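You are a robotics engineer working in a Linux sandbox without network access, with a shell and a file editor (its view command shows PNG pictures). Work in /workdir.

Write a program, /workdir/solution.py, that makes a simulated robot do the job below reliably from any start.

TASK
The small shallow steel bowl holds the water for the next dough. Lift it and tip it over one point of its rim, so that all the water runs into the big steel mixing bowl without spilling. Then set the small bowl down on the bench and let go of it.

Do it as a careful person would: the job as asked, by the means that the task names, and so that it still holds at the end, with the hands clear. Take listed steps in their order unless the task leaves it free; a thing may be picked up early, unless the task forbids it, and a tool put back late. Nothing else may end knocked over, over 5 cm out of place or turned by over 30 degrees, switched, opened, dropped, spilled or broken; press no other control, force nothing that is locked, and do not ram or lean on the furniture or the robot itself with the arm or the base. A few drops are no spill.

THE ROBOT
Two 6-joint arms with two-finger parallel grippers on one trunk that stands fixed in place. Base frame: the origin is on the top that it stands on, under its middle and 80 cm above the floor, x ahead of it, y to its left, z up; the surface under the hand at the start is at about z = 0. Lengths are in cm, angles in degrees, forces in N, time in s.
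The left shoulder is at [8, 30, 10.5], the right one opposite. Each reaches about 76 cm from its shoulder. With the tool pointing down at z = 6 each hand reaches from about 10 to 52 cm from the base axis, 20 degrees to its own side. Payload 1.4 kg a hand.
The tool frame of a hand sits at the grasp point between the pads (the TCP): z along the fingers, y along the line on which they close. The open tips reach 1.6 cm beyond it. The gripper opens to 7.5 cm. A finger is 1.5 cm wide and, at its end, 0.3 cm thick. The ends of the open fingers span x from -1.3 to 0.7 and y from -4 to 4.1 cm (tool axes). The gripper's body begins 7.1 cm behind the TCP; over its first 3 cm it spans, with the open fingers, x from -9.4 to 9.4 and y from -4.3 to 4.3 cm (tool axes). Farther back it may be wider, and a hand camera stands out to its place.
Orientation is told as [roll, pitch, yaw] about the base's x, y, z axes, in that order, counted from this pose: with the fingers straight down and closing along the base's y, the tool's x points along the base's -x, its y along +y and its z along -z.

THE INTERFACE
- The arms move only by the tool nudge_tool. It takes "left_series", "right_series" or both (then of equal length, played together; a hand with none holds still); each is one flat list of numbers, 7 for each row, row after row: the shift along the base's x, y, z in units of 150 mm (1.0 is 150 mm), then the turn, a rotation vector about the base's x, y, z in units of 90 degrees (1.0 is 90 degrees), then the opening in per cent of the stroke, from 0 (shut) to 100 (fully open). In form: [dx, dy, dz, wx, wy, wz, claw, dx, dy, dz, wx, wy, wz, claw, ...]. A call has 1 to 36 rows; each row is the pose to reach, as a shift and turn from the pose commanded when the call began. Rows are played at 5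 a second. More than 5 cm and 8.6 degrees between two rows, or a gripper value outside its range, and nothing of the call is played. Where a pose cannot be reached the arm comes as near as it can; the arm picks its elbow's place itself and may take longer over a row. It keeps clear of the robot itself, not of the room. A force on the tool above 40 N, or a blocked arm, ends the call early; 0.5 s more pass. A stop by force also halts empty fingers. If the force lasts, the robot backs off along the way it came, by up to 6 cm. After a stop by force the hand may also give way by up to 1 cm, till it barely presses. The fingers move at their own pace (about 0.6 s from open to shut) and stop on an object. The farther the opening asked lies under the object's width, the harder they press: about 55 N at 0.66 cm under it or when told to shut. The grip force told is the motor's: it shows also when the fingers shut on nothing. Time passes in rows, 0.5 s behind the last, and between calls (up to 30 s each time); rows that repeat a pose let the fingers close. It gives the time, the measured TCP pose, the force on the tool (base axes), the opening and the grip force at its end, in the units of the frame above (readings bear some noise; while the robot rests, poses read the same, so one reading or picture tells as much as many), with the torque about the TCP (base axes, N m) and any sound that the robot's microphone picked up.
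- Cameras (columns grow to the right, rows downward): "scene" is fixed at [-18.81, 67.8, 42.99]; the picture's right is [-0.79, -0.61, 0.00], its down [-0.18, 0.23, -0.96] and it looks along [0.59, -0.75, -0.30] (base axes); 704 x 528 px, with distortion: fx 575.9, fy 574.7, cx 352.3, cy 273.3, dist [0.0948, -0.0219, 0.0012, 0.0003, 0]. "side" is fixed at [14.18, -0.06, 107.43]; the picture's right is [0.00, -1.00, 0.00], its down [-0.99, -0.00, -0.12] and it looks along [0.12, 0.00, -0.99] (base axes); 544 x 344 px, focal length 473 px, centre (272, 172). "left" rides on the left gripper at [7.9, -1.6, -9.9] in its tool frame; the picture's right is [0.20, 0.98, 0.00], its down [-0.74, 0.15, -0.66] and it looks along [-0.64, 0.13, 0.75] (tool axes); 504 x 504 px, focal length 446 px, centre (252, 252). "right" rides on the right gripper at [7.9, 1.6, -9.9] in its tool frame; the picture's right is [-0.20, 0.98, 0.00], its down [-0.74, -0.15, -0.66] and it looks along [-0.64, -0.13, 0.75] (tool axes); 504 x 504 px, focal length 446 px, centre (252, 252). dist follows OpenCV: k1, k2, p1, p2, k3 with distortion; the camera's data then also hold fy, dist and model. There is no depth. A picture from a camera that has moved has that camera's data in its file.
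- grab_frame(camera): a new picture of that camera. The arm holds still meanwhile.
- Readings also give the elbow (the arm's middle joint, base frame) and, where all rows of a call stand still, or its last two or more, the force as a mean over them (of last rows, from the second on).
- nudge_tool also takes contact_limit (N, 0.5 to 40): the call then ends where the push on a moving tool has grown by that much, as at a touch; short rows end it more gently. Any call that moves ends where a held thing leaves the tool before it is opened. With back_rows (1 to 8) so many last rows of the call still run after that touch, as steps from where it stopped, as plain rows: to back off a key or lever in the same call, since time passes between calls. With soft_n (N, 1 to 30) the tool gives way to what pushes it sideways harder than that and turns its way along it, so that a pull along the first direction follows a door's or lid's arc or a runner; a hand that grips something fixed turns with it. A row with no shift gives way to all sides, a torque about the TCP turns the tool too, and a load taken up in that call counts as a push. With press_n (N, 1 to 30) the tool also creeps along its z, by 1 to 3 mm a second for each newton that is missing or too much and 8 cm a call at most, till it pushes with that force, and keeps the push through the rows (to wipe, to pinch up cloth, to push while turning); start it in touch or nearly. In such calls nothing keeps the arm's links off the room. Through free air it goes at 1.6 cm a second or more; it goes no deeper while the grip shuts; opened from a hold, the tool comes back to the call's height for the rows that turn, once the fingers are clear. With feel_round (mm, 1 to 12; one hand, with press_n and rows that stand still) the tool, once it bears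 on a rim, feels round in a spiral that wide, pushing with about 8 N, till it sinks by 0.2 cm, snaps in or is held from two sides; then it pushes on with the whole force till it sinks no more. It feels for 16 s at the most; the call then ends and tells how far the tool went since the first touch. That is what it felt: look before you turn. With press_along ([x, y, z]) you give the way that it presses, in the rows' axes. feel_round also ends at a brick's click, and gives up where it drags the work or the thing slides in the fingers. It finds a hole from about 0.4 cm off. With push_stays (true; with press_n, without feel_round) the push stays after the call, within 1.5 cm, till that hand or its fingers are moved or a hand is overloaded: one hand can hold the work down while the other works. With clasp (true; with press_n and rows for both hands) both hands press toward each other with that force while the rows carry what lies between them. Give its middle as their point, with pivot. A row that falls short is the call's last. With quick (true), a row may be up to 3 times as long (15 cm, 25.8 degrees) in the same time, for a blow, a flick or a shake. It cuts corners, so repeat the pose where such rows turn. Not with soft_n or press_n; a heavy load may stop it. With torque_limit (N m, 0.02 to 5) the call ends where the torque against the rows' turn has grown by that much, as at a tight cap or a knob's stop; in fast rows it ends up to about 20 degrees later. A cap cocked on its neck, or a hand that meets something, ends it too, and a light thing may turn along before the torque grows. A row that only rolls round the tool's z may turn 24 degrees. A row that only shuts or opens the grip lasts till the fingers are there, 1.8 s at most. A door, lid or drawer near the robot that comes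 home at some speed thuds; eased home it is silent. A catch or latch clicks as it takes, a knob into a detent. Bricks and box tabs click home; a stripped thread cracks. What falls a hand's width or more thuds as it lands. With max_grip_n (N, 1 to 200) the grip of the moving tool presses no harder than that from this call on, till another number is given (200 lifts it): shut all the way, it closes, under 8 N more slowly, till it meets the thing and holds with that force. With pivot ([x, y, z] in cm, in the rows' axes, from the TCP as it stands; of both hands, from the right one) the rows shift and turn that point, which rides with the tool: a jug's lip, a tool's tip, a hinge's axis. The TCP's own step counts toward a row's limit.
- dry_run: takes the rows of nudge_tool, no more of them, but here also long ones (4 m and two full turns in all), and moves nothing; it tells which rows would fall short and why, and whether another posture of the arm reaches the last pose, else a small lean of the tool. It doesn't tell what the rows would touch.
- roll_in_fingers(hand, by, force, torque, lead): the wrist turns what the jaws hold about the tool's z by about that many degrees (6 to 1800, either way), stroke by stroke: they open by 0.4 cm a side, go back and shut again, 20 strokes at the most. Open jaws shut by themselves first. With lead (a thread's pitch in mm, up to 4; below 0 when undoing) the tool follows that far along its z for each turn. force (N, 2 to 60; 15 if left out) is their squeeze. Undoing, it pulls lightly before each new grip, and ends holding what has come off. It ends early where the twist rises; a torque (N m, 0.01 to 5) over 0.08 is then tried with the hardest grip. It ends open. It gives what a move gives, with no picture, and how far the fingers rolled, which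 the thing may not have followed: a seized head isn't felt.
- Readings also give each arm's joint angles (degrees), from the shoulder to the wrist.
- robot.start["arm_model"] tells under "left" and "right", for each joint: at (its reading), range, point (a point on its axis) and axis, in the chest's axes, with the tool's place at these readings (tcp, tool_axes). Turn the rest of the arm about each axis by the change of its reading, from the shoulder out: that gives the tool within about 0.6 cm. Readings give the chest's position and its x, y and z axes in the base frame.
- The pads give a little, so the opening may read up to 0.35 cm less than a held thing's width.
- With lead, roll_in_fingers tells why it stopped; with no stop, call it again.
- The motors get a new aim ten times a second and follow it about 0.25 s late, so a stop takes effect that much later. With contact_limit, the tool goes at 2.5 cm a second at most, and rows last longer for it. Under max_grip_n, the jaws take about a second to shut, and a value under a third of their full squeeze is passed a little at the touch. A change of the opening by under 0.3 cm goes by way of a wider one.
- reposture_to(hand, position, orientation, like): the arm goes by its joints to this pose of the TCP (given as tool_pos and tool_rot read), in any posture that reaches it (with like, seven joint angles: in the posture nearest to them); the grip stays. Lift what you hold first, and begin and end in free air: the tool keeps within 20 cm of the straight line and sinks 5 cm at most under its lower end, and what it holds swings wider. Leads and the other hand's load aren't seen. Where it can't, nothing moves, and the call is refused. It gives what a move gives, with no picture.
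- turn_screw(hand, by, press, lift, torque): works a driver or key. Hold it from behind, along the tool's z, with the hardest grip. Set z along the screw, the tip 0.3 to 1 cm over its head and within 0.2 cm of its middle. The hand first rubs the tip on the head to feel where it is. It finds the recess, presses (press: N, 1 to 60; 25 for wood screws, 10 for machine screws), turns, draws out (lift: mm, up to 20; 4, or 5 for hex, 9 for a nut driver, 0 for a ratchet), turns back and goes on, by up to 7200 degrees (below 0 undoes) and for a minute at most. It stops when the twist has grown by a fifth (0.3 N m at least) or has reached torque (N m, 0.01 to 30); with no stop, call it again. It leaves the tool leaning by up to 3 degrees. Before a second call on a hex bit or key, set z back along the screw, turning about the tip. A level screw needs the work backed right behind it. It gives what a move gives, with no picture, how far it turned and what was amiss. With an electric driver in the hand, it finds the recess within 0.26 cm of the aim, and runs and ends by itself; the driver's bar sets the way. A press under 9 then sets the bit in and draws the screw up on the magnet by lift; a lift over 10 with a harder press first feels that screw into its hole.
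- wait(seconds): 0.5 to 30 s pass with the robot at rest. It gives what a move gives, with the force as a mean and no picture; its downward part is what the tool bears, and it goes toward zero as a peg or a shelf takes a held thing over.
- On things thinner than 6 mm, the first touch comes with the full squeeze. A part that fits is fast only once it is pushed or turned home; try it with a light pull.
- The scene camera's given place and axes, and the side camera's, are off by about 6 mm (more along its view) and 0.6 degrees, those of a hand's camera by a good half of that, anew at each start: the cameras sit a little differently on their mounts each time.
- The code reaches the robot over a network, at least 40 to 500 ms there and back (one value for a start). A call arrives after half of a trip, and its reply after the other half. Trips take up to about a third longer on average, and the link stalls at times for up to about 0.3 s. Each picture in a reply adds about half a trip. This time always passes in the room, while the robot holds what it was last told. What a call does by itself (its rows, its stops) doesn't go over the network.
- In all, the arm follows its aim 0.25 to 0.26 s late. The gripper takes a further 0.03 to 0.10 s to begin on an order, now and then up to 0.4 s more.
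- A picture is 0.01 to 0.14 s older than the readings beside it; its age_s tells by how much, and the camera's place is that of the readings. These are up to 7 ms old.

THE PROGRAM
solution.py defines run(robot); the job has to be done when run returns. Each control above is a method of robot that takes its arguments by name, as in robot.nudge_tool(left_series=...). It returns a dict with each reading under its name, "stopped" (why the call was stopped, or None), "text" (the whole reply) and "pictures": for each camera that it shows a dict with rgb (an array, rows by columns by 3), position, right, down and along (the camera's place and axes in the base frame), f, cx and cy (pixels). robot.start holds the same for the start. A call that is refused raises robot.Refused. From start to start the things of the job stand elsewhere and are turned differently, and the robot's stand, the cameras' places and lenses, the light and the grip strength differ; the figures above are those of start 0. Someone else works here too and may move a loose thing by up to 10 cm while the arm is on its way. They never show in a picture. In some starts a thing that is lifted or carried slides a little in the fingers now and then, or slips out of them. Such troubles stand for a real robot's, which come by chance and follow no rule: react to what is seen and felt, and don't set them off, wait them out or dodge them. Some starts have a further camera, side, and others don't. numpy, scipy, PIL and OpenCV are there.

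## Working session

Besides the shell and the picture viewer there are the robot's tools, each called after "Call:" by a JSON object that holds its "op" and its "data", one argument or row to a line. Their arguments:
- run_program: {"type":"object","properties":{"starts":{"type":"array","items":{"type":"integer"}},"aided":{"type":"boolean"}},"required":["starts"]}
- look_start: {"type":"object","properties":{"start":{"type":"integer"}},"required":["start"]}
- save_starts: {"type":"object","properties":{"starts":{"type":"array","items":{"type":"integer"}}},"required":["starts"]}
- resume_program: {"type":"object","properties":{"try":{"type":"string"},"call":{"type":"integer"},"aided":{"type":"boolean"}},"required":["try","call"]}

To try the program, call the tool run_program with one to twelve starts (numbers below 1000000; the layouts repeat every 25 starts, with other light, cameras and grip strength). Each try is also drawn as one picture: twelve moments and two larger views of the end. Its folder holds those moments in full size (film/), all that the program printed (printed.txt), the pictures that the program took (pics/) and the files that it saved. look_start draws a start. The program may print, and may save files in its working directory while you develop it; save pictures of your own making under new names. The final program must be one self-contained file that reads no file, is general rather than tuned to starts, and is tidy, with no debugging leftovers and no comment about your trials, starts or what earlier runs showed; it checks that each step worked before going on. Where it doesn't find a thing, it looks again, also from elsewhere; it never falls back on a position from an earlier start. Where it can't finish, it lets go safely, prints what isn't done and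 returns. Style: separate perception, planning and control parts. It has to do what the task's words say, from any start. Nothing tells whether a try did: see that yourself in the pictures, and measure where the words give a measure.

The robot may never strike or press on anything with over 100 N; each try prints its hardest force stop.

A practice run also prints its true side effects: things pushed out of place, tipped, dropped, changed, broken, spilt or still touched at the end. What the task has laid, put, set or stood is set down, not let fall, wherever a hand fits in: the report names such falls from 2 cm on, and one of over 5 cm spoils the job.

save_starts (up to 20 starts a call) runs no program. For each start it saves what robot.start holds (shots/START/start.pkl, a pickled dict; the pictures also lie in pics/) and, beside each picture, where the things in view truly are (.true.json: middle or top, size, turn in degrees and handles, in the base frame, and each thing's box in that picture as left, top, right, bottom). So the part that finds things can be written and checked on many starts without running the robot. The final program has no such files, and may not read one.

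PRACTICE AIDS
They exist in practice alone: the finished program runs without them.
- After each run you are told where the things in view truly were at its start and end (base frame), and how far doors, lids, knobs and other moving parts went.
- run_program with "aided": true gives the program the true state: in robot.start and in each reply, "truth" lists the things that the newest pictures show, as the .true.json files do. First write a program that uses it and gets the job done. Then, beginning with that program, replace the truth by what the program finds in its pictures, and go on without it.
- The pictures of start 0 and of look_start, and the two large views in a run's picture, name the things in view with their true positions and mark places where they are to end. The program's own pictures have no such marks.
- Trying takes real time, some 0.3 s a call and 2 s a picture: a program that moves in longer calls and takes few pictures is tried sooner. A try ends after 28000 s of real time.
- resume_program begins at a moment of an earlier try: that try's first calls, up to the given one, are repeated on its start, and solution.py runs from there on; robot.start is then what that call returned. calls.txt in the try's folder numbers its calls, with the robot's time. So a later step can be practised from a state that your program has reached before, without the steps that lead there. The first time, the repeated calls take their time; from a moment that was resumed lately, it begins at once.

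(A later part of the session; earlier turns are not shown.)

```bash
cd /workdir && cat src/e_job.py src/z_dev.py mk.sh mont.py
```

```text
# ------------------------------------------------------------------------------------------------
# The job
# ------------------------------------------------------------------------------------------------

class Job:
    def __init__(self, robot):
        self.robot = robot
        self.eyes = Eyes(robot)
        self.hand = Hand(robot, "left")
        self.planner = Planner(Kinematics(robot.start, "left"))
        self.big = None

    def swing_to(self, goal, speed=10.0, turn_rate=25.0):
        self.hand.follow(self.planner.swing(self.hand.pose, goal), speed, turn_rate)

    def park_right_hand(self):
        hand = Hand(self.robot, "right")
        base = Kinematics(self.robot.start, "right").base
        hand.opening = NARROW
        tilted = turn([0, -25, 0]) @ FINGERS_DOWN
        swing = turn(bearing(hand.pose.p - base) * UP)
        hand.move_to(Pose(hand.pose.p * FLAT + 19.0 * UP - 2.0 * swing[:, 0], swing @ tilted))
        swing = turn(-10.0 * UP)
        hand.move_to(Pose(base + swing @ [28.0, 0.0, 21.0], swing @ tilted))

    def look_in_hand(self):
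        tool = self.hand.pose
        if not self.hand.pinching:
            raise Trouble("the bowl is not in the fingers")
        bowl = tool @ self.hold.inverse()
        rim = self.eyes.held_bowl(tool, Rim(bowl.p, bowl.R @ self.true_up))
        if rim is None:
            print("held bowl not seen")
            return
        R = turn_onto(bowl.R @ self.true_up, rim.axis) @ bowl.R
        R = turn_onto(R[:, 0], unit((tool.p - rim.centre) - ((tool.p - rim.centre) @ R[:, 2]) * R[:, 2])) @ R
        new = Pose(rim.centre, R).inverse() @ tool
        print("  in hand", new.p.round(2), rotvec_of(new.R @ self.grip.hold().R.T).round(1), round(rim.support, 2))
        self.hold = new

    def pick_up(self):
        hand, eyes = self.hand, self.eyes
        self.big = eyes.big_bowl().centre * FLAT
        small = eyes.small_bowl(self.big).centre * FLAT + SMALL.height * UP
        print("big", self.big.round(1), "small", small.round(1))
        hand.opening = NARROW
        for _ in range(6):
            grip = self.planner.grips(small, self.big)[0][1]
            print(grip)
            self.swing_to(grip.lookout(small))
            rim = eyes.small_bowl_near(small, 14.0)
            print(" look", rim)
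            if rim is None or flat_distance(rim.centre, small) > 3.0:
                self.big = eyes.big_bowl().centre * FLAT
                small = (rim or eyes.small_bowl(self.big)).centre * FLAT + SMALL.height * UP
                continue
            def grasp(rim):
                return Pose(rim.centre, turn_onto(UP, rim.axis) @ turn(grip.heading * UP)) @ grip.hold()
            hand.move_to(grasp(rim).shifted(HOVER * UP))
            rim = eyes.small_bowl_near(rim.centre, 2.5)
            print(" hover", rim)
            if rim is None:
                hand.move_to(grip.lookout(small))
                continue
            hand.move_to(grasp(rim), speed=2.5)
            rim = eyes.small_bowl_near(rim.centre, 1.5)
            print(" down", rim)
            if rim is None:
                hand.move_to(grip.lookout(small))
                continue
            print("  off", (grasp(rim).p - hand.pose.p).round(2), rotvec_of(grasp(rim).R @ hand.pose.R.T).round(1))
            if hand.pose.gap_to(grasp(rim))[0] > 0.25:
                hand.move_to(grasp(rim), speed=1.0)
                print("  off", (grasp(rim).p - hand.pose.p).round(2), rotvec_of(grasp(rim).R @ hand.pose.R.T).round(1))
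            self.grip, self.home = grip, level_frame(rim.centre, grip.heading)
            self.true_up = self.home.R.T @ rim.axis
            self.hold = self.home.inverse() @ hand.pose
            hand.set_opening(15.0, 1)
            hand.set_opening(0.0)
            hand.move_to(hand.pose.shifted(HOVER * UP), speed=3.0)
            self.look_in_hand()
            return

    def carry(self, bowl, speed=8.0):
        start = self.hand.pose @ self.hold.inverse()
        path = self.planner.swing(start, bowl)
        self.hand.follow(lambda share: path(share) @ self.hold, speed, 22.0)

    def pour(self):
        hand = self.hand
        pour = self.planner.pours(self.big, self.hold)[0][1]
        self.low = self.home.shifted(HOVER * UP)
        self.stop = self.planner.stopovers(self.low, pour.bowl(0), self.hold, self.big)[0][1]
        self.carry(self.stop, 6.0)
        self.look_in_hand()
        for _ in range(3):
            self.carry(pour.bowl(0))
            self.look_in_hand()
            rim = self.eyes.big_bowl()
            print("big", rim)
            if rim is None or flat_distance(rim.centre, self.big) < 2.5:
                break
            self.big = rim.centre * FLAT
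            pour = self.planner.pours(self.big, self.hold)[0][1]
        print(pour)
        r = self.robot.dry_run(**hand.rows([pour.bowl(t) @ self.hold for t in np.linspace(0, 100, 20)]))
        print(r)
        hand.follow(lambda s: pour.bowl(s * FULL_TILT) @ self.hold, 5.0, 14.0)
        hand.reading = self.robot.wait(seconds=2.0)
        self.look_in_hand()
        hand.follow(lambda s: pour.bowl((1 - s) * FULL_TILT) @ self.hold, 10.0, 25.0)

    def set_down(self):
        hand = self.hand
        self.carry(self.stop, 12.0)
        self.carry(self.low)
        self.look_in_hand()
        hand.move_to(self.home @ self.hold, speed=2.0)
        hand.set_opening(NARROW)
        hand.move_to(hand.pose.shifted(HOVER * UP), speed=3.0)
        hand.move_to(self.grip.lookout(self.home.p))
        print("end", self.eyes.small_bowl_near(self.home.p, 3.0))
        self.eyes.view("side")


def run(robot):
    job = Job(robot)
    try:
        job.park_right_hand()
        job.pick_up()
        job.pour()
        job.set_down()
    except Trouble as trouble:
        print("Not done:", trouble)
        print(job.hand.reading["text"])
        for c in ("left", "side", "scene"):
            job.eyes.view(c)


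import pickle, traceback
np.set_printoptions(precision=2, suppress=True, linewidth=200)
class _Spy:
    def __init__(s, r):
        s.r = r; s.start = r.start; s.Refused = r.Refused; s.log = []; s.last = r.start
        if NO_SIDE: s.start = dict(r.start, pictures={k: v for k, v in r.start['pictures'].items() if k != 'side'})
    def __getattr__(s, name):
        def call(**kw):
            o = getattr(s.r, name)(**kw)
            if 'left_tool_pos' in o: s.last = o
            s.log.append((name, kw, o, s.last))
            if name == 'grab_frame':
                t = [(t['name'][:5], t['centre'], t['tilt']) for t in o.get('truth', []) if 'bowl' in t['name']]
                print('      [%d pic %s]' % (len(s.log), kw['camera']), t or '')
            elif 'left_tool_pos' in o:
                extra = [l for l in o['text'].split('\n') if not l.startswith(('left_', 'right_', 'chest', 'time', 'left joints', 'right joints'))]
                print('      [%d t%.0f]' % (len(s.log), o['time']), o['left_tool_pos'], 'gap', o['left_finger_gap'], 'F', o['left_ft_force'], o['stopped'] or '', extra or '')
            return o
        return call
_run = run
def run(robot):
    spy = _Spy(robot)
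    try: _run(spy)
    except Exception: print(traceback.format_exc())
    pickle.dump(spy.log, open('log.pkl', 'wb'))
NO_SIDE = False
#!/bin/bash
cd /workdir; cat src/a_head.py src/b_perc.py src/c_plan.py src/d_ctrl.py src/e_job.py > solution.py
if [ "$1" = dev ]; then cat src/z_dev.py >> solution.py; fi
if [ "$2" = noside ]; then echo "NO_SIDE = True" >> solution.py; fi
python3 -c "import ast;ast.parse(open('solution.py').read())"
import sys, cv2, numpy as np, os
def mont(files, out, cols, w=None, labels=None):
    ims=[cv2.imread(f) if isinstance(f,str) else f for f in files]
    w=w or ims[0].shape[1]
    ims=[cv2.resize(i,(w,int(i.shape[0]*w/i.shape[1])),interpolation=cv2.INTER_AREA) for i in ims]
    h=max(i.shape[0] for i in ims)
    rows=(len(ims)+cols-1)//cols
    M=np.zeros((rows*h,cols*w,3),np.uint8)
    for k,i in enumerate(ims):
        i=i.copy()
        if labels: cv2.putText(i,str(labels[k]),(4,18),0,0.6,(0,255,255),2)
        M[k//cols*h:k//cols*h+i.shape[0],k%cols*w:k%cols*w+w]=i
    cv2.imwrite(out,M)
if __name__=='__main__':
    mont(sys.argv[4:],sys.argv[1],int(sys.argv[2]),int(sys.argv[3]),[os.path.basename(f)[:-4] for f in sys.argv[4:]])
```

```bash
cd /workdir && cat runs/005_start4/printed.txt | cut -c1-260; ls runs/005_start4/pics runs/005_start4
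```

```text
      [1 t2] [40.0, 29.68, 11.81] gap 7.49 F [-0.3, -0.8, -0.6]  
      [2 t4] [40.0, 29.68, 11.81] gap 7.49 F [-0.6, -0.5, 0.5]  
      [3 pic side] [('small', [35.0, 24.9, 2.1], 0), ('steel', [29.8, -16.0, 6.3], 0)]
      [4 pic side] [('small', [35.0, 24.9, 2.1], 0), ('steel', [29.8, -16.0, 6.3], 0)]
big [ 29.  -15.5   0. ] small [33.9 24.8  4.1]
Grip(side=-1, lean=35.0, heading=np.float64(274.3841280495012))
      [5 t9] [33.11, 21.38, 10.84] gap 2.99 F [2.1, -1.1, 1.0]  
      [6 pic left] [('small', [35.0, 24.9, 2.1], 0), ('steel', [29.8, -16.0, 6.3], 0)]
 look Rim(centre=array([35.79, 24.18,  4.21]), axis=array([-0.07,  0.03,  1.  ]), support=np.float64(0.9583333333333334))
      [7 t13] [36.23, 18.84, 7.58] gap 2.99 F [2.2, -2.1, 0.6]  
      [8 pic left] [('small', [35.0, 24.9, 2.1], 0), ('steel', [29.8, -16.0, 6.3], 0)]
 hover Rim(centre=array([36.29, 24.14,  4.22]), axis=array([-0.06,  0.02,  1.  ]), support=np.float64(0.5583333333333333))
      [9 t16] [36.72, 18.77, 4.28] gap 2.99 F [-0.4, -0.2, 2.6]  
      [10 pic left] [('small', [35.0, 24.9, 2.1], 0), ('steel', [29.8, -16.0, 6.3], 0)]
 down Rim(centre=array([37.19, 24.75,  4.15]), axis=array([-0.07,  0.03,  1.  ]), support=np.float64(0.44166666666666665))
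  off [ 0.89  0.67 -0.2 ] [ 0.1 -0.1 -0.1]
      [11 t19] [37.52, 19.74, 4.0] gap 3.0 F [-3.6, 2.9, -0.6]  
  off [ 0.09 -0.3   0.08] [-0.6 -0.4  0.1]
      [12 t20] [37.57, 19.76, 4.04] gap 1.11 F [-1.7, 0.8, 0.3]  
      [13 t22] [37.6, 19.76, 4.06] gap 0.25 F [-1.6, 1.4, 0.5]  
      [14 t24] [37.6, 19.49, 7.27] gap 0.25 F [0.0, 0.5, -3.9]  
      [15 pic left] [('small', [37.8, 25.2, 5.2], 1), ('steel', [29.8, -16.0, 6.3], 0)]
  in hand [ 5.15  0.   -0.59] [ 4.  -0.4  1.5] 0.39
      [16 t29] [31.5, 21.68, 18.45] gap 0.27 F [0.9, -0.8, -3.8]  
      [17 pic left] [('small', [35.7, 24.8, 15.7], 3), ('steel', [29.8, -16.0, 6.3], 0)]
  in hand [ 5.08  0.   -0.59] [1.2 0.2 2.8] 0.38
      [18 t36] [20.04, -15.88, 18.66] gap 0.23 F [0.2, -1.1, 0.3]  
      [19 pic left] [('small', [26.4, -15.8, 14.7], 3), ('steel', [29.8, -16.0, 6.3], 0)]
held bowl not seen
      [20 pic side] [('small', [26.4, -15.8, 14.7], 3), ('steel', [29.8, -16.0, 6.3], 0)]
big Rim(centre=array([ 29.03, -15.52,  12.76]), axis=array([0., 0., 1.]), support=np.float64(0.8333333333333334))
Pour(spot=array([ 30.35, -14.85,   0.  ]), heading=np.float64(-183.17717704208235), swivel=np.float64(30.0), lip_side=np.float64(20.0))
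{'stopped': None, 'text': 'every row is in reach', 'every row is in reach': '', 'truth': [{'name': 'small steel bowl', 'centre': [26.4, -15.8, 14.7], 'size': [11.0, 10.7, 4.1], 'yaw': 85.0, 'tilt': 3, 'foot_top_z': [12.3, 17.1]}, {'name': 'steel mixing bowl', 
      [22 t47] [30.16, -13.02, 24.76] gap 0.19 F [-1.0, -0.2, 1.6]  
      [23 t50] [30.17, -13.01, 24.74] gap 0.19 F [0.0, 0.1, -0.1]  
      [24 pic left] [('small', [30.6, -16.9, 18.6], 100), ('steel', [29.8, -16.0, 6.3], 0)]
held bowl not seen
      [25 t57] [19.82, -16.05, 18.31] gap 0.19 F [0.4, -4.7, 1.0]  
      [26 t62] [31.78, 21.53, 18.84] gap 0.19 F [1.2, -0.9, 0.1]  
      [27 t66] [37.6, 19.64, 6.96] gap 0.19 F [-1.7, 0.9, -1.3]  
      [28 pic left] [('small', [37.9, 25.7, 4.2], 4), ('steel', [29.8, -16.0, 6.3], 0)]
held bowl not seen
      [29 t69] [37.9, 20.24, 4.48] gap 0.22 F [-2.9, -2.4, 11.5]  
      [30 t71] [37.56, 20.0, 3.73] gap 3.03 F [1.6, -1.7, 1.3]  
      [31 t73] [37.73, 19.91, 7.11] gap 3.03 F [-0.9, 0.6, -1.9]  
      [32 t75] [36.37, 21.36, 10.96] gap 3.03 F [0.6, -0.1, -1.1]  
      [33 pic left] [('small', [38.5, 26.6, 2.1], 0), ('steel', [29.8, -16.0, 6.3], 0)]
end Rim(centre=array([39.26, 26.14,  4.22]), axis=array([-0.07,  0.03,  1.  ]), support=np.float64(0.9333333333333333))
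      [34 pic side] [('small', [38.5, 26.6, 2.1], 0), ('steel', [29.8, -16.0, 6.3], 0)]
runs/005_start4:
calls.txt
film
film.png
log.pkl
pics
printed.txt
solution.py

runs/005_start4/pics:
000_left.json
000_left.png
000_right.json
000_right.png
000_scene.json
000_scene.png
000_side.json
000_side.png
003_side.json
003_side.png
004_side.json
004_side.png
007_left.json
007_left.png
010_left.json
010_left.png
012_left.json
012_left.png
019_left.json
019_left.png
021_left.json
021_left.png
025_left.json
025_left.png
026_side.json
026_side.png
031_left.json
031_left.png
037_left.json
037_left.png
043_left.json
043_left.png
044_side.json
044_side.png
```

```bash
cd /workdir && cat runs/005_start7/printed.txt | cut -c1-260; ls runs/005_start7/pics
```

```text
      [1 t2] [39.94, 29.67, 12.0] gap 7.49 F [-0.7, 0.1, -0.4]  
      [2 t4] [39.94, 29.67, 12.0] gap 7.49 F [-0.4, -0.5, -0.1]  
      [3 pic side] [('small', [21.6, 24.9, 2.1], 0), ('steel', [25.4, -6.9, 6.3], 0)]
      [4 pic side] [('small', [21.6, 24.9, 2.1], 0), ('steel', [25.4, -6.9, 6.3], 0)]
big [24.6 -6.3  0. ] small [20.6 25.3  4.1]
Grip(side=-1, lean=35.0, heading=np.float64(267.2386177663865))
      [5 t9] [19.38, 21.98, 10.87] gap 2.96 F [2.0, -1.2, 1.4]  
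      [6 pic left] [('small', [21.6, 24.9, 2.1], 0), ('steel', [25.4, -6.9, 6.3], 0)]
 look Rim(centre=array([22.36, 23.81,  4.09]), axis=array([-0.05,  0.04,  1.  ]), support=np.float64(0.95))
      [7 t11] [22.15, 18.69, 7.56] gap 2.96 F [0.6, 0.0, 1.3]  
      [8 pic left] [('small', [21.6, 24.9, 2.1], 0), ('steel', [25.4, -6.9, 6.3], 0)]
 hover Rim(centre=array([23.09, 23.48,  3.82]), axis=array([-0.03,  0.04,  1.  ]), support=np.float64(0.5666666666666667))
      [9 t14] [22.69, 18.23, 3.63] gap 2.94 F [-0.9, 2.7, -0.2]  
      [10 pic left] [('small', [21.7, 24.7, 2.2], 4), ('steel', [25.4, -6.9, 6.3], 0)]
 down Rim(centre=array([22.32, 23.49,  4.25]), axis=array([0.  , 0.02, 1.  ]), support=np.float64(0.55))
  off [-0.63 -0.06  0.51] [ 0.5  2.6 -0.1]
      [11 t16] [22.27, 18.05, 4.23] gap 2.93 F [-0.8, 1.4, -1.2]  
  off [-0.21  0.12 -0.09] [ 0.2  0.5 -0. ]
      [12 t16] [22.24, 18.04, 4.24] gap 1.15 F [0.6, 1.3, 0.7]  
      [13 t18] [22.18, 18.08, 4.2] gap 0.39 F [-1.4, 2.2, -0.5]  
      [14 t20] [22.15, 17.91, 7.68] gap 0.18 F [0.9, 0.4, -2.7]  
      [15 pic left] [('small', [23.7, 24.4, 4.6], 3), ('steel', [25.4, -6.9, 6.3], 0)]
  in hand [5.32 0.   0.34] [-5.   1.7  1.7] 0.41
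      [16 t24] [21.65, 19.44, 19.28] gap 0.19 F [0.8, 0.4, -4.2]  
      [17 pic left] [('small', [27.1, 22.2, 15.5], 4), ('steel', [25.4, -6.9, 6.3], 0)]
  in hand [ 5.42 -0.    0.54] [-5.3  2.4  1. ] 0.32
      [18 t28] [15.71, -9.25, 19.69] gap 0.19 F [1.1, 4.3, -3.2]  
      [19 pic left] [('small', [22.2, -7.7, 15.7], 5), ('steel', [25.4, -6.9, 6.3], 0)]
  in hand [5.53 0.   1.01] [-5.8  0.4 11.9] 0.48
      [20 pic side] [('small', [22.2, -7.7, 15.7], 5), ('steel', [25.4, -6.9, 6.3], 0)]
big Rim(centre=array([24.63, -6.27, 13.65]), axis=array([-0., -0.,  1.]), support=np.float64(0.7333333333333333))
Pour(spot=array([25.7 , -5.25,  0.  ]), heading=np.float64(-167.86005123986243), swivel=np.float64(30.0), lip_side=np.float64(20.0))
{'stopped': None, 'text': 'every row is in reach', 'every row is in reach': '', 'truth': [{'name': 'small steel bowl', 'centre': [22.2, -7.7, 15.7], 'size': [11.0, 10.7, 4.1], 'yaw': -159.0, 'tilt': 5, 'foot_top_z': [13.1, 18.4]}, {'name': 'steel mixing bowl',
      [22 t37] [25.6, -1.93, 24.83] gap 0.16 F [-0.5, -0.9, 0.8]  
      [23 t40] [25.6, -1.93, 24.81] gap 0.16 F [-0.7, -0.4, 0.5]  
      [24 pic left] [('small', [25.6, -5.8, 18.4], 96), ('steel', [25.4, -6.9, 6.3], 0)]
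  in hand [5.52 0.   1.13] [-6.1 -1.1 13.9] 0.56
      [25 t46] [15.43, -9.28, 20.2] gap 0.16 F [0.9, -6.4, 2.7]  
      [26 t50] [21.67, 19.13, 20.43] gap 0.16 F [-0.3, -1.0, 1.6]  
      [27 t54] [22.0, 17.91, 8.88] gap 0.16 F [-1.5, 1.9, -0.2]  
      [28 pic left] [('small', [21.9, 24.4, 5.8], 4), ('steel', [25.4, -6.9, 6.3], 0)]
  in hand [ 5.74 -0.    1.07] [-6.6  0.2 12.9] 0.49
      [29 t56] [22.06, 17.77, 5.32] gap 0.16 F [-0.6, 1.2, 1.0]  
      [30 t58] [22.06, 17.85, 5.25] gap 2.96 F [0.1, -1.4, -1.2]  
      [31 t59] [22.06, 17.86, 8.78] gap 2.96 F [-0.1, 0.0, -1.5]  
      [32 t61] [21.39, 20.28, 11.03] gap 2.96 F [0.0, -1.6, 0.1]  
      [33 pic left] [('small', [22.0, 24.5, 2.1], 0), ('steel', [25.4, -6.9, 6.3], 0)]
end Rim(centre=array([22.74, 23.37,  3.93]), axis=array([-0.05,  0.04,  1.  ]), support=np.float64(0.7583333333333333))
      [34 pic side] [('small', [22.0, 24.5, 2.1], 0), ('steel', [25.4, -6.9, 6.3], 0)]
000_left.json
000_left.png
000_right.json
000_right.png
000_scene.json
000_scene.png
000_side.json
000_side.png
003_side.json
003_side.png
004_side.json
004_side.png
007_left.json
007_left.png
009_left.json
009_left.png
011_left.json
011_left.png
017_left.json
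017_left.png
020_left.json
020_left.png
022_left.json
022_left.png
023_side.json
023_side.png
029_left.json
029_left.png
035_left.json
035_left.png
041_left.json
041_left.png
042_side.json
042_side.png
```

```bash
cd /workdir && python3 mont.py v/a.png 4 420 runs/005_start4/pics/0{07,10,12,19,21,25,31,37}_left.png && python3 mont.py v/b.png 4 420 runs/005_start7/pics/0{07,09,11,17,20,22,29,35}_left.png
```

```text
(no output)
```

View /workdir/v/a.png

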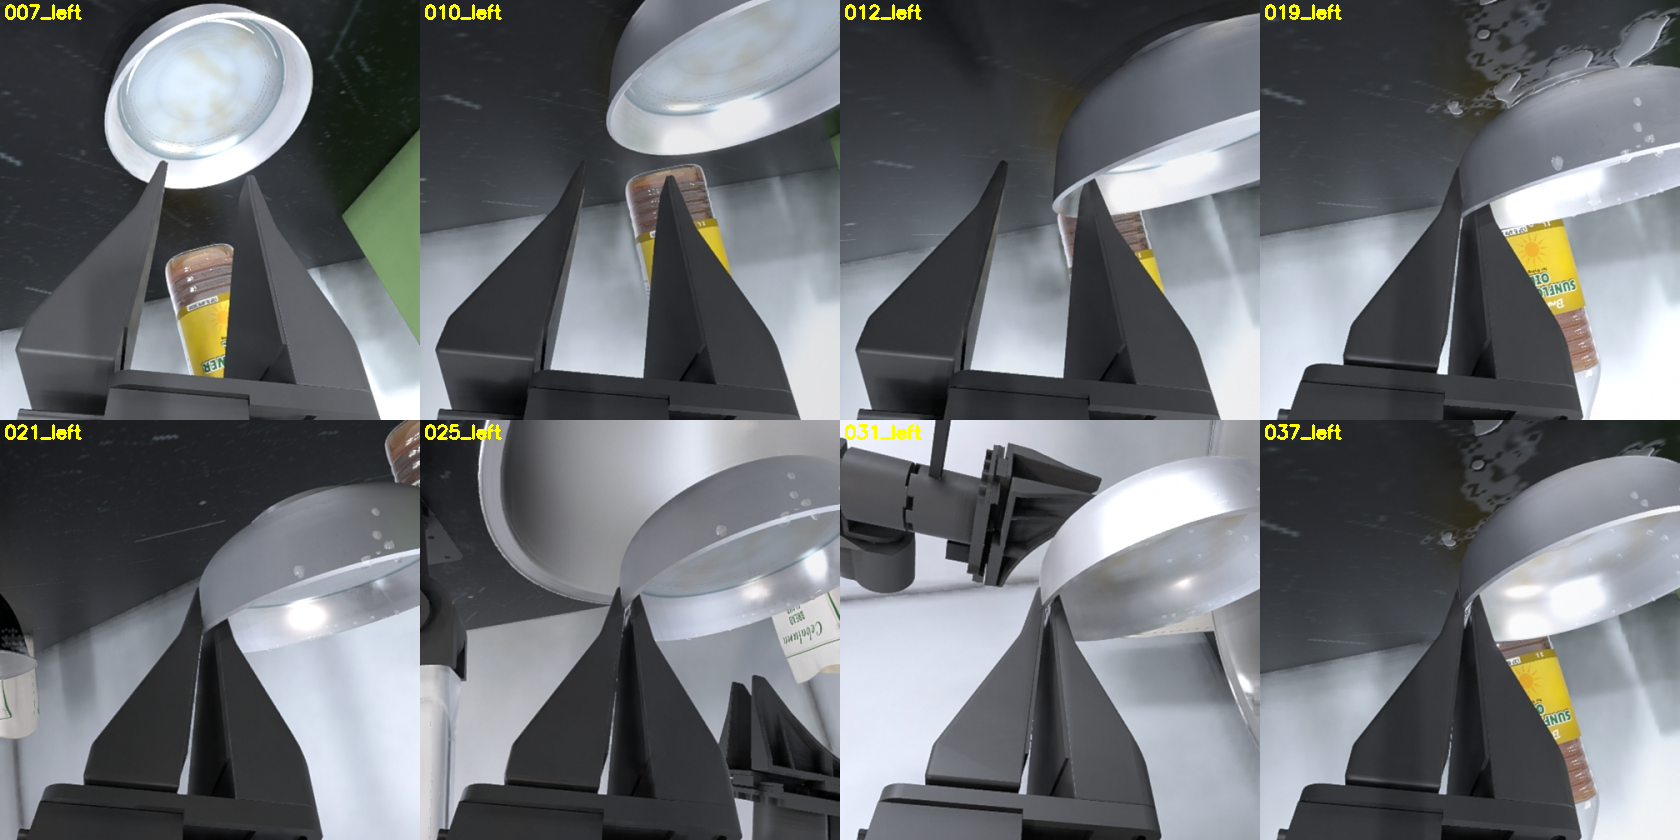

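View /workdir/v/b.png

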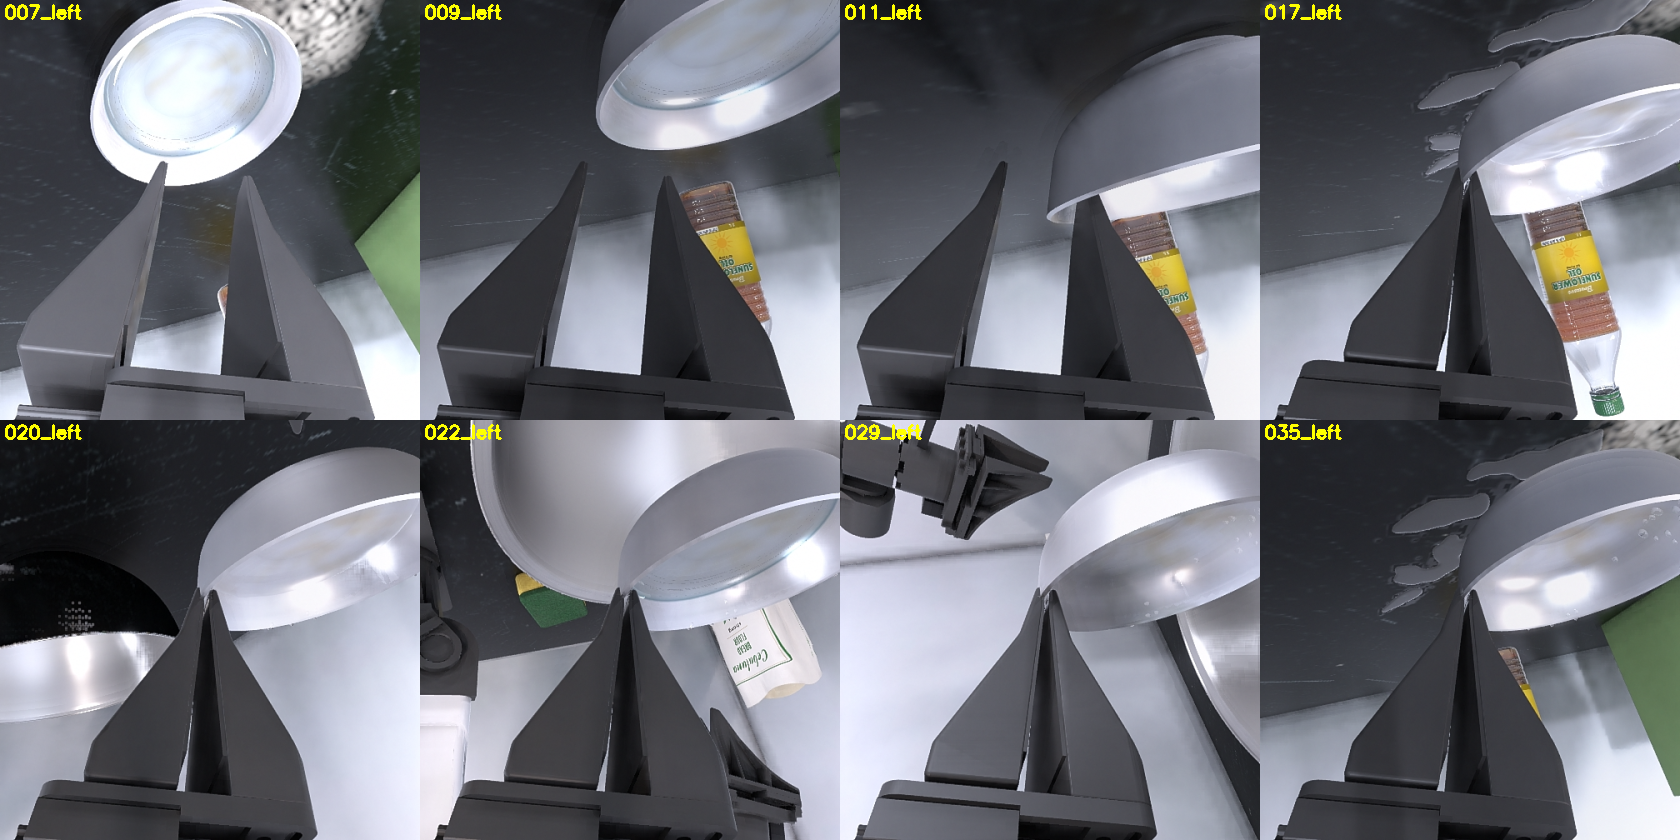

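```bash
cd /workdir && for s in 0 12; do cat runs/005_start$s/printed.txt | cut -c1-200 | grep -v "stopped': None" | head -42; done; python3 mont.py v/a.png 4 420 $(ls runs/005_start0/pics/*_left.png | sed -n 2,9p) && python3 mont.py v/b.png 4 420 $(ls runs/005_start12/pics/*_left.png | sed -n 2,9p)
```

```text
      [1 t2] [39.79, 29.74, 13.18] gap 7.5 F [0.9, 0.8, 0.3]  
      [2 t3] [39.79, 29.74, 13.18] gap 7.5 F [0.5, -0.7, 0.0]  
      [3 pic side] [('small', [25.1, 23.5, 2.1], 0), ('steel', [36.7, -7.1, 6.3], 0)]
      [4 pic side] [('small', [25.1, 23.5, 2.1], 0), ('steel', [36.7, -7.1, 6.3], 0)]
big [36.4 -6.9  0. ] small [25.1 23.5  4.1]
Grip(side=-1, lean=35.0, heading=np.float64(258.7652624065015))
      [5 t8] [23.54, 20.27, 10.84] gap 3.01 F [1.6, -1.1, 0.7]  
      [6 pic left] [('small', [25.1, 23.5, 2.1], 0), ('steel', [36.7, -7.1, 6.3], 0)]
 look Rim(centre=array([26.46, 24.56,  4.28]), axis=array([-0.  , -0.04,  1.  ]), support=np.float64(0.9166666666666666))
      [7 t11] [25.19, 19.5, 7.28] gap 3.01 F [1.0, -2.2, 1.0]  
      [8 pic left] [('small', [25.1, 23.5, 2.1], 0), ('steel', [36.7, -7.1, 6.3], 0)]
 hover Rim(centre=array([26.5 , 24.23,  4.58]), axis=array([-0.01, -0.05,  1.  ]), support=np.float64(0.75))
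      [9 t13] [25.56, 19.06, 4.08] gap 3.01 F [0.3, 0.3, 2.5]  
      [10 pic left] [('small', [25.1, 23.5, 2.1], 0), ('steel', [36.7, -7.1, 6.3], 0)]
 down Rim(centre=array([26.6 , 24.02,  4.59]), axis=array([-0.01, -0.05,  1.  ]), support=np.float64(0.5833333333333334))
  off [ 0.01 -0.24  0.  ] [-0.1 -0.2 -0.1]
      [11 t14] [25.57, 19.13, 4.06] gap 1.09 F [-1.0, 0.7, -1.3]  
      [12 t15] [25.64, 19.22, 4.16] gap 0.45 F [0.2, -2.1, 1.5]  
      [13 t17] [25.52, 18.94, 7.46] gap 0.45 F [-0.6, 0.5, -3.3]  
      [14 pic left] [('small', [26.0, 23.5, 5.4], 5), ('steel', [36.7, -7.1, 6.3], 0)]
  in hand [ 5.44  0.   -0.98] [ 5.   4.7 -2.5] 0.44
      [15 t20] [25.53, 18.61, 18.06] gap 0.45 F [-0.2, 2.1, -2.5]  
      [16 pic left] [('small', [26.6, 23.0, 16.2], 0), ('steel', [36.7, -7.1, 6.3], 0)]
  in hand [ 5.64 -0.   -0.79] [10.   9.9  0.7] 0.46
      [17 t25] [27.67, -10.17, 18.19] gap 0.45 F [-1.3, 4.9, -3.3]  
      [18 pic left] [('small', [32.0, -8.6, 16.8], 9), ('steel', [36.7, -7.1, 6.3], 0)]
  in hand [ 5.72  0.   -0.82] [10.1 10.3  0.4] 0.42
      [19 pic side] [('small', [32.0, -8.6, 16.8], 9), ('steel', [36.7, -7.1, 6.3], 0)]
big Rim(centre=array([36.46, -6.93, 12.74]), axis=array([-0.,  0.,  1.]), support=np.float64(0.875))
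Pour(spot=array([37.69, -6.08,  0.  ]), heading=np.float64(-155.48793966390502), swivel=np.float64(30.0), lip_side=np.float64(0.0))
      [21 t34] [38.4, -5.57, 25.71] gap 0.43 F [3.0, -3.4, 0.4]  
      [22 t36] [38.4, -5.56, 25.7] gap 0.43 F [2.5, -1.8, -0.2]  
      [23 pic left] [('small', [36.8, -6.8, 21.0], 91), ('steel', [36.7, -7.1, 6.3], 0)]
  in hand [ 5.83  0.   -0.72] [4.4 4.7 7.3] 0.46
      [24 t42] [27.2, -10.68, 18.43] gap 0.42 F [1.3, -4.6, 0.7]  
      [25 t46] [25.64, 18.02, 18.5] gap 0.42 F [1.3, -0.8, 0.9]  
      [26 t48] [25.27, 18.43, 7.49] gap 0.42 F [-0.8, -0.8, 0.9]  
      [27 pic left] [('small', [25.1, 23.1, 5.6], 1), ('steel', [36.7, -7.1, 6.3], 0)]
  in hand [ 6.02  0.   -0.79] [ 9.5 10.5 10.3] 0.47
      [28 t50] [25.58, 18.17, 3.91] gap 0.42 F [0.4, 2.4, 1.4]  
      [29 t52] [25.64, 18.22, 3.92] gap 3.01 F [-0.1, -2.0, 0.2]  
      [30 t54] [25.66, 18.17, 7.25] gap 3.01 F [0.1, 0.3, -2.0]  
      [1 t2] [39.7, 29.72, 13.23] gap 7.52 F [1.0, 0.1, 0.0]  
      [2 t4] [39.69, 29.71, 13.23] gap 7.52 F [0.5, -0.5, 0.6]  
      [3 pic side] [('small', [38.0, 34.4, 2.1], 0), ('steel', [21.1, -2.7, 6.3], 0)]
      [4 pic side] [('small', [38.0, 34.4, 2.1], 0), ('steel', [21.1, -2.7, 6.3], 0)]
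      [5 pic scene] [('small', [38.0, 34.4, 2.1], 0), ('steel', [21.1, -2.7, 6.3], 0)]
big [21.6 -2.3  0. ] small [38.1 34.8  4.1]
Grip(side=1, lean=35.0, heading=np.float64(-224.080256835387))
      [6 t12] [34.91, 36.38, 10.85] gap 2.96 F [2.2, 1.8, 0.9]  
      [7 pic left] [('small', [38.0, 34.4, 2.1], 0), ('steel', [21.1, -2.7, 6.3], 0)]
 look Rim(centre=array([36.83, 33.42,  4.02]), axis=array([ 0.05, -0.01,  1.  ]), support=np.float64(0.6083333333333333))
      [8 t14] [32.96, 37.01, 7.42] gap 2.96 F [1.3, 0.8, 2.2]  
      [9 pic left] [('small', [38.0, 34.4, 2.1], 0), ('steel', [21.1, -2.7, 6.3], 0)]
 hover Rim(centre=array([37.02, 33.31,  3.18]), axis=array([ 0.06, -0.02,  1.  ]), support=np.float64(0.6083333333333333))
      [10 t17] [33.3, 37.06, 3.42] gap 2.96 F [-0.7, 0.6, 0.7]  
      [11 pic left] [('small', [38.0, 34.4, 2.1], 0), ('steel', [21.1, -2.7, 6.3], 0)]
 down Rim(centre=array([37.19, 33.22,  3.24]), axis=array([ 0.07, -0.03,  1.  ]), support=np.float64(0.5666666666666667))
  off [ 0.07 -0.13 -0.06] [ 0.1  0.3 -0.1]
      [12 t19] [33.32, 37.06, 3.39] gap 1.1 F [-0.9, 0.3, -0.2]  
      [13 t20] [33.5, 37.06, 3.5] gap 0.32 F [0.0, 0.6, -0.2]  
      [14 t22] [32.98, 37.15, 6.59] gap 0.29 F [1.5, -0.8, -3.1]  
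      [15 pic left] [('small', [37.0, 34.1, 4.9], 3), ('steel', [21.1, -2.7, 6.3], 0)]
  in hand [5.31 0.   0.3 ] [ 4.4 -1.7  4. ] 0.49
      [16 t26] [33.51, 37.96, 19.6] gap 0.29 F [-1.5, -1.9, -3.6]  
      [17 pic left] [('small', [36.3, 34.2, 17.9], 2), ('steel', [21.1, -2.7, 6.3], 0)]
  in hand [ 5.35 -0.    0.33] [ 4.1 -1.7  3.3] 0.46
      [18 t32] [30.25, 2.4, 19.44] gap 0.24 F [1.4, 0.9, 0.2]  
      [19 pic left] [('small', [25.7, -1.5, 17.1], 6), ('steel', [21.1, -2.7, 6.3], 0)]
  in hand [ 5.39 -0.    0.34] [ 8.4 -2.3  1.8] 0.42
      [20 pic side] [('small', [25.7, -1.5, 17.1], 6), ('steel', [21.1, -2.7, 6.3], 0)]
big Rim(centre=array([21.53, -2.32, 13.26]), axis=array([-0.,  0.,  1.]), support=np.float64(0.8333333333333334))
Pour(spot=array([20.07, -2.45,  0.  ]), heading=np.float64(25.709936261473786), swivel=np.float64(-60.0), lip_side=np.float64(-0.0))
      [22 t41] [18.17, -1.5, 24.88] gap 0.22 F [0.5, -0.1, 1.7]  
      [23 t44] [18.17, -1.51, 24.86] gap 0.22 F [0.6, 1.1, 0.9]  
      [24 pic left] [('small', [19.2, -4.1, 20.6], 103), ('steel', [21.1, -2.7, 6.3], 0)]
  in hand [ 5.3 -0.   0.3] [ 7.3 -2.   2.7] 0.42
      [25 t51] [29.73, 2.42, 19.64] gap 0.2 F [3.6, -2.1, 0.6]  
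      [26 t57] [33.48, 37.82, 19.42] gap 0.2 F [-0.8, -0.5, -1.7]  
      [27 t59] [33.17, 36.66, 7.06] gap 0.2 F [0.5, 1.4, 0.1]  
      [28 pic left] [('small', [37.6, 34.0, 5.2], 1), ('steel', [21.1, -2.7, 6.3], 0)]
  in hand [5.33 0.   0.45] [ 8.5 -1.7  5.5] 0.45
      [29 t62] [33.54, 37.0, 3.91] gap 0.2 F [0.0, -1.0, 2.7]  
      [30 t64] [33.51, 37.05, 3.75] gap 3.01 F [1.2, 0.2, 0.2]  
```

View /workdir/v/a.png

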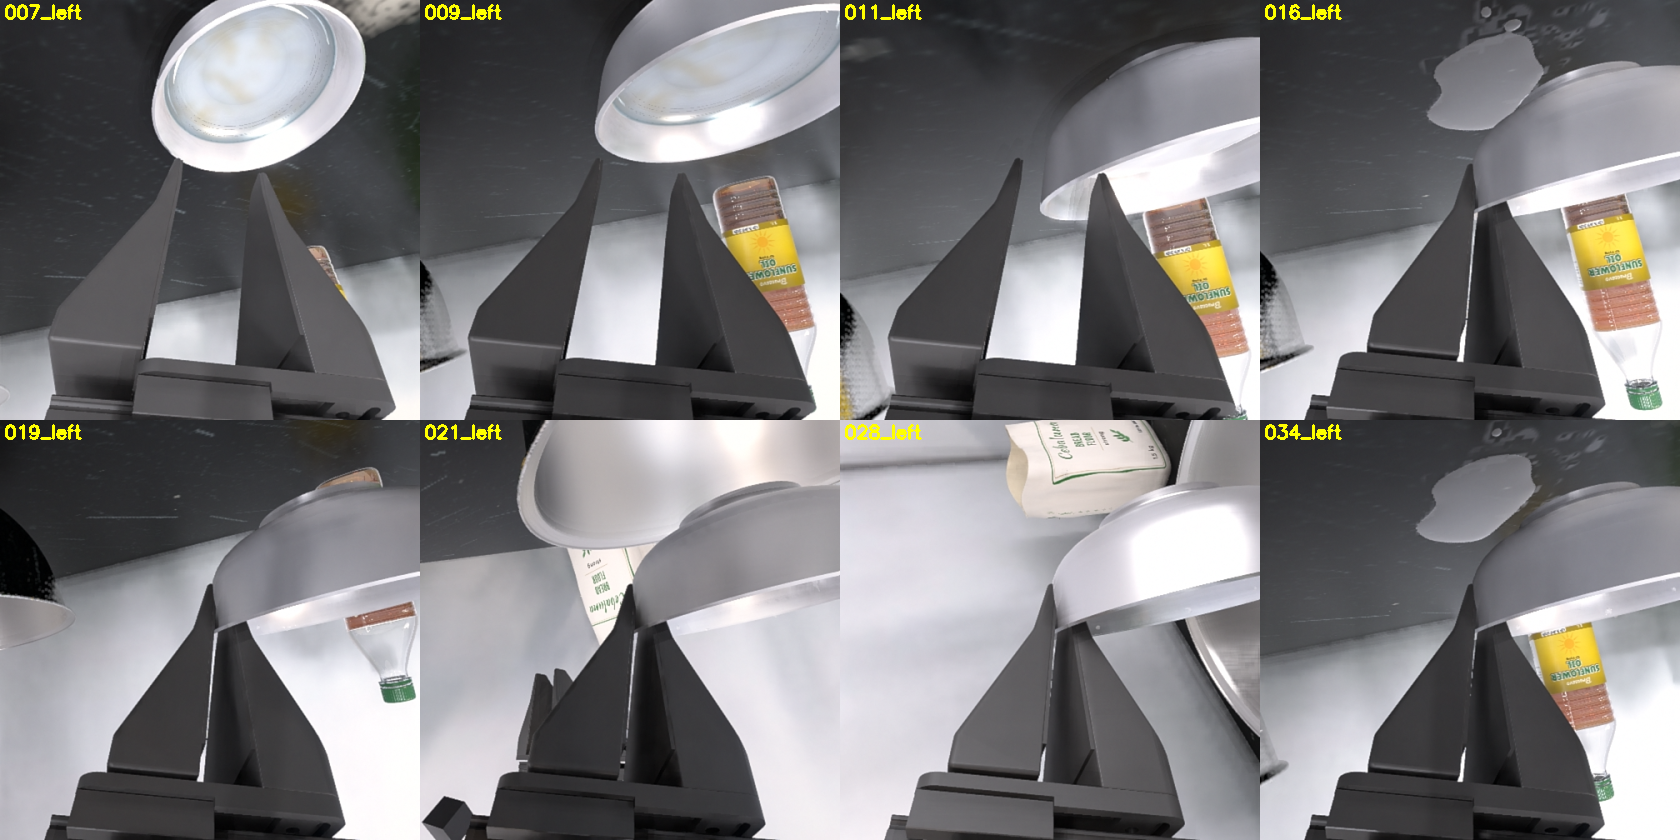

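View /workdir/v/b.png

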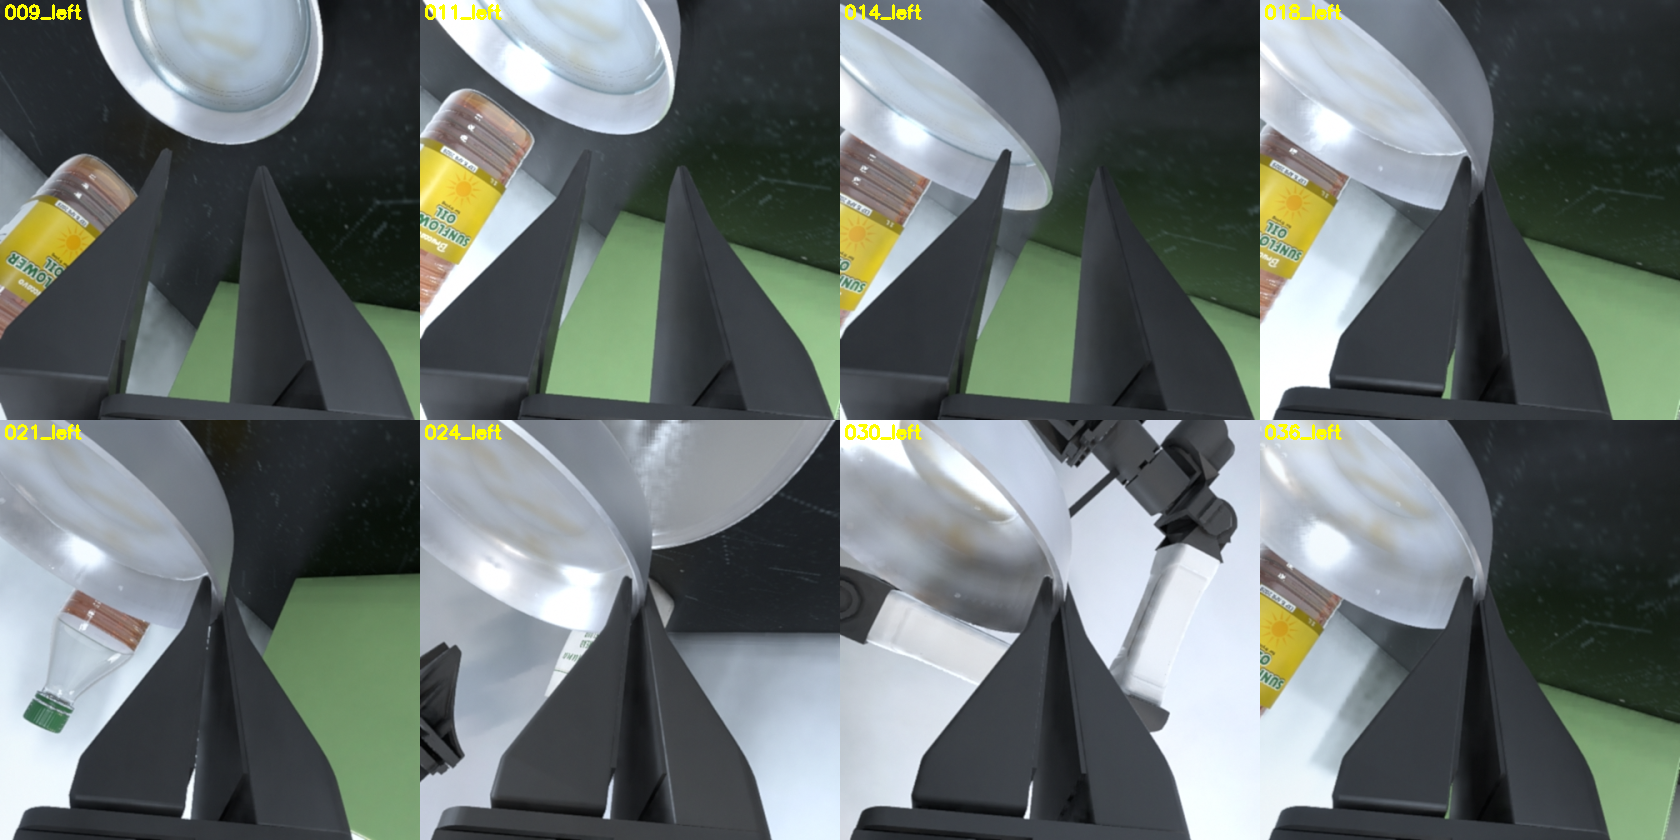

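```bash
cd /workdir && cut -c1-200 runs/005_start0/calls.txt | head -20; cut -c1-200 runs/004_start5/printed.txt | head -40; python3 - <<'E'
import pickle
L=pickle.load(open('/workdir/runs/005_start0/log.pkl','rb'))
print(L[11][2]['text'])
print(L[11][2].keys())
E
```

```text
1 2.0 s nudge_tool
2 3.4 s nudge_tool
3 3.5 s grab_frame
4 4.1 s grab_frame
5 8.4 s nudge_tool
6 8.5 s grab_frame
7 10.6 s nudge_tool
8 10.7 s grab_frame
9 12.9 s nudge_tool
10 12.9 s grab_frame
11 14.1 s nudge_tool
12 15.4 s nudge_tool
13 17.2 s nudge_tool
14 17.2 s grab_frame
15 20.1 s nudge_tool
16 20.1 s grab_frame
17 24.8 s nudge_tool
18 24.9 s grab_frame
19 25.1 s grab_frame
20 25.8 s dry_run
[(np.float64(26.1660032317478), 80), (np.float64(28.48085785560488), 110), (np.float64(30.91625361429891), 90), (np.float64(32.805700975203024), 100)]
t 4.3 cmd [34.1 34.3 10.9] err [-0.21  0.03 -0.1 ] [ 0.3  0.5 -0.1] F [2.2, 0.4, 1.1] gap 7.51 0.1 q [-20.9, -18.2, 0.0, 129.2, 36.1, 69.4, 0.9] None []
    left [([35.0, 29.0, 2.1], 0, 19.0)]
t 6.3 cmd [34.1 34.3  7.4] err [-0.12  0.02 -0.03] [ 0.2  0.1 -0.2] F [-1.0, -0.7, 1.7] gap 2.96 0.0 q [-21.0, -16.6, 0.0, 136.1, 27.1, 69.1, 0.9] None []
    left [([35.0, 29.0, 2.1], 0, 19.0)]
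t 9.5 cmd [34.1 34.3  3.9] err [-0.09 -0.02  0.03] [ 0.1  0.1 -0.2] F [-0.6, 0.7, 1.6] gap 2.96 0.0 q [-20.9, -13.3, 0.0, 142.2, 17.9, 69.1, 0.9] None []
    left [([35.0, 29.0, 2.1], 0, 19.0)]
t 11.4 cmd [34.1 34.3  3.9] err [ 0.02 -0.08  0.02] [ 0.   0.3 -0.3] F [-1.3, -0.2, -0.6] gap 1.47 0.0 q [-20.7, -12.9, 0.0, 141.9, 17.9, 69.1, 1.0] None []
    left [([35.0, 29.0, 2.1], 0, 19.0)]
t 13.8 cmd [34.1 34.3  3.9] err [ 0.13 -0.17  0.14] [-0.3 -0.2 -0.1] F [0.7, 0.9, 2.7] gap 0.45 57.2 q [-20.6, -13.1, 0.0, 141.9, 17.5, 68.9, 1.4] None []
    left [([35.4, 29.1, 2.1], 1, 22.0)]
    scene [([35.4, 29.1, 2.1], 1, 22.0)]
t 17.1 cmd [34.1 34.3  5.9] err [-0.12  0.05 -0.2 ] [0.2 0.8 0.3] F [-0.4, 0.7, -2.5] gap 0.45 57.3 q [-20.8, -14.9, 0.0, 138.7, 23.3, 69.6, 1.2] None []
    left [([35.1, 29.3, 3.6], 3, 22.0)]
t 22.5 cmd [34.1 34.3 18.9] err [-0.08  0.12 -0.1 ] [0.3 0.6 0.1] F [-2.4, 0.6, -3.9] gap 0.45 56.4 q [-20.8, -17.3, 0.0, 110.1, 54.2, 69.7, 1.1] None []
    left [([35.0, 29.4, 16.7], 3, 22.0)]
    scene [([35.0, 29.4, 16.7], 3, 22.0)]
t 31.3 cmd [35.4  4.6 18.8] err [-0.22  0.37 -0.18] [0.9 0.3 0. ] F [-1.6, 2.8, -3.4] gap 0.45 57.1 q [35.0, 0.6, 0.0, 96.1, 46.1, 81.6, 18.0] None []
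t 32.9 cmd [35.4  3.8 18.8] err [-0.2   0.34 -0.19] [0.9 0.3 0. ] F [-0.2, 1.1, -1.8] gap 0.45 56.8 q [35.9, 1.8, 0.0, 94.8, 46.3, 81.6, 18.1] None []
    left [([33.3, -0.1, 16.4], 4, -14.0)]
    scene [([33.3, -0.1, 16.4], 4, -14.0)]
    side [([33.3, -0.2, 16.4], 4, -14.0)]
t 37.5 cmd [36.7  2.4 20.5] err [-0.18  0.16 -0.13] [0.6 0.3 0.2] F [0.6, -0.6, -1.0] gap 0.45 57.1 q [41.4, 6.2, 0.0, 85.6, 49.7, 90.0, 5.2] None []
]
right_elbow: [18.76, -27.16, 34.59]
left joints allow a turn about the tool's z of: [120.0, -110.0]
chest position: [0.01, 0.02, 10.5]
chest axes: [[1.0, 0.0, 0.0], [0.0, 1.0, 0.0], [0.0, 0.0, 1.0]]
    left [([34.3, -0.9, 17.0], 17, -25.0)]
    scene [([34.3, -0.9, 17.0], 17, -25.0)]
t 41.6 cmd [37.   0.5 22. ] err [-0.21  0.24 -0.36] [1.  1.  0.2] F [0.9, -1.5, -0.8] gap 0.44 57.2 q [47.4, 7.1, 0.0, 83.7, 47.5, 97.9, -7.6] None []
]
right_elbow: [18.76, -27.16, 34.59]
left joints allow a turn about the tool's z of: [110.0, -130.0]
chest position: [0.01, 0.02, 10.5]
chest axes: [[1.0, 0.0, 0.0], [0.0, 1.0, 0.0], [0.0, 0.0, 1.0]]
    left [([34.7, -1.8, 17.3], 31, -38.0)]
    scene [([34.7, -1.8, 17.3], 31, -38.0)]
t 45.6 cmd [36.3 -1.5 23.2] err [-0.21  0.18 -0.37] [0.7 1.1 0.1] F [-0.6, 1.7, -1.7] gap 0.44 57.1 q [53.6, 3.3, 0.0, 90.8, 37.0, 104.5, -21.0] None []
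8]
time: 15.4
left_tool_pos: [25.64, 19.22, 4.16]
left_tool_rot: [25.5, -32.4, -25.3]
left_ft_force: [0.2, -2.1, 1.5]
left_mean force: [0.34, -0.86, 0.7]
left_torque: [0.07, 0.04, 0.03]
left_finger_gap: 0.45
left_grip_force: 55.5
left_joint angles: [50.6, -17.1, 0.0, 143.0, 35.7, 126.6, 26.7]
left_elbow: [2.36, 34.41, 35.66]
right_tool_pos: [33.83, -34.82, 21.13]
right_tool_rot: [-0.2, -25.9, -9.8]
right_ft_force: [0.9, -0.6, 0.1]
right_mean force: [0.92, -0.14, 0.45]
right_torque: [0.01, -0.08, 0.0]
right_finger_gap: 3.05
right_grip_force: 0.1
right_joint angles: [-9.7, -9.1, 0.0, 94.1, 69.1, 90.3, 0.1]
right_elbow: [3.91, -29.68, 36.73]
left joints allow a turn about the tool's z of: [160.0, -90.0]
chest position: [-0.01, -0.0, 10.49]
chest axes: [[1.0, 0.0, 0.0], [0.0, 1.0, 0.0], [0.0, 0.0, 1.0]]
dict_keys(['stopped', 'text', 'time', 'left_tool_pos', 'left_tool_rot', 'left_ft_force', 'left_mean force', 'left_torque', 'left_finger_gap', 'left_grip_force', 'left_joint angles', 'left_elbow', 'right_tool_pos', 'right_tool_rot', 'right_ft_force', 'right_mean force', 'right_torque', 'right_finger_gap', 'right_grip_force', 'right_joint angles', 'right_elbow', "left joints allow a turn about the tool's z of", 'chest position', 'chest axes', 'truth', 'pictures'])
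```

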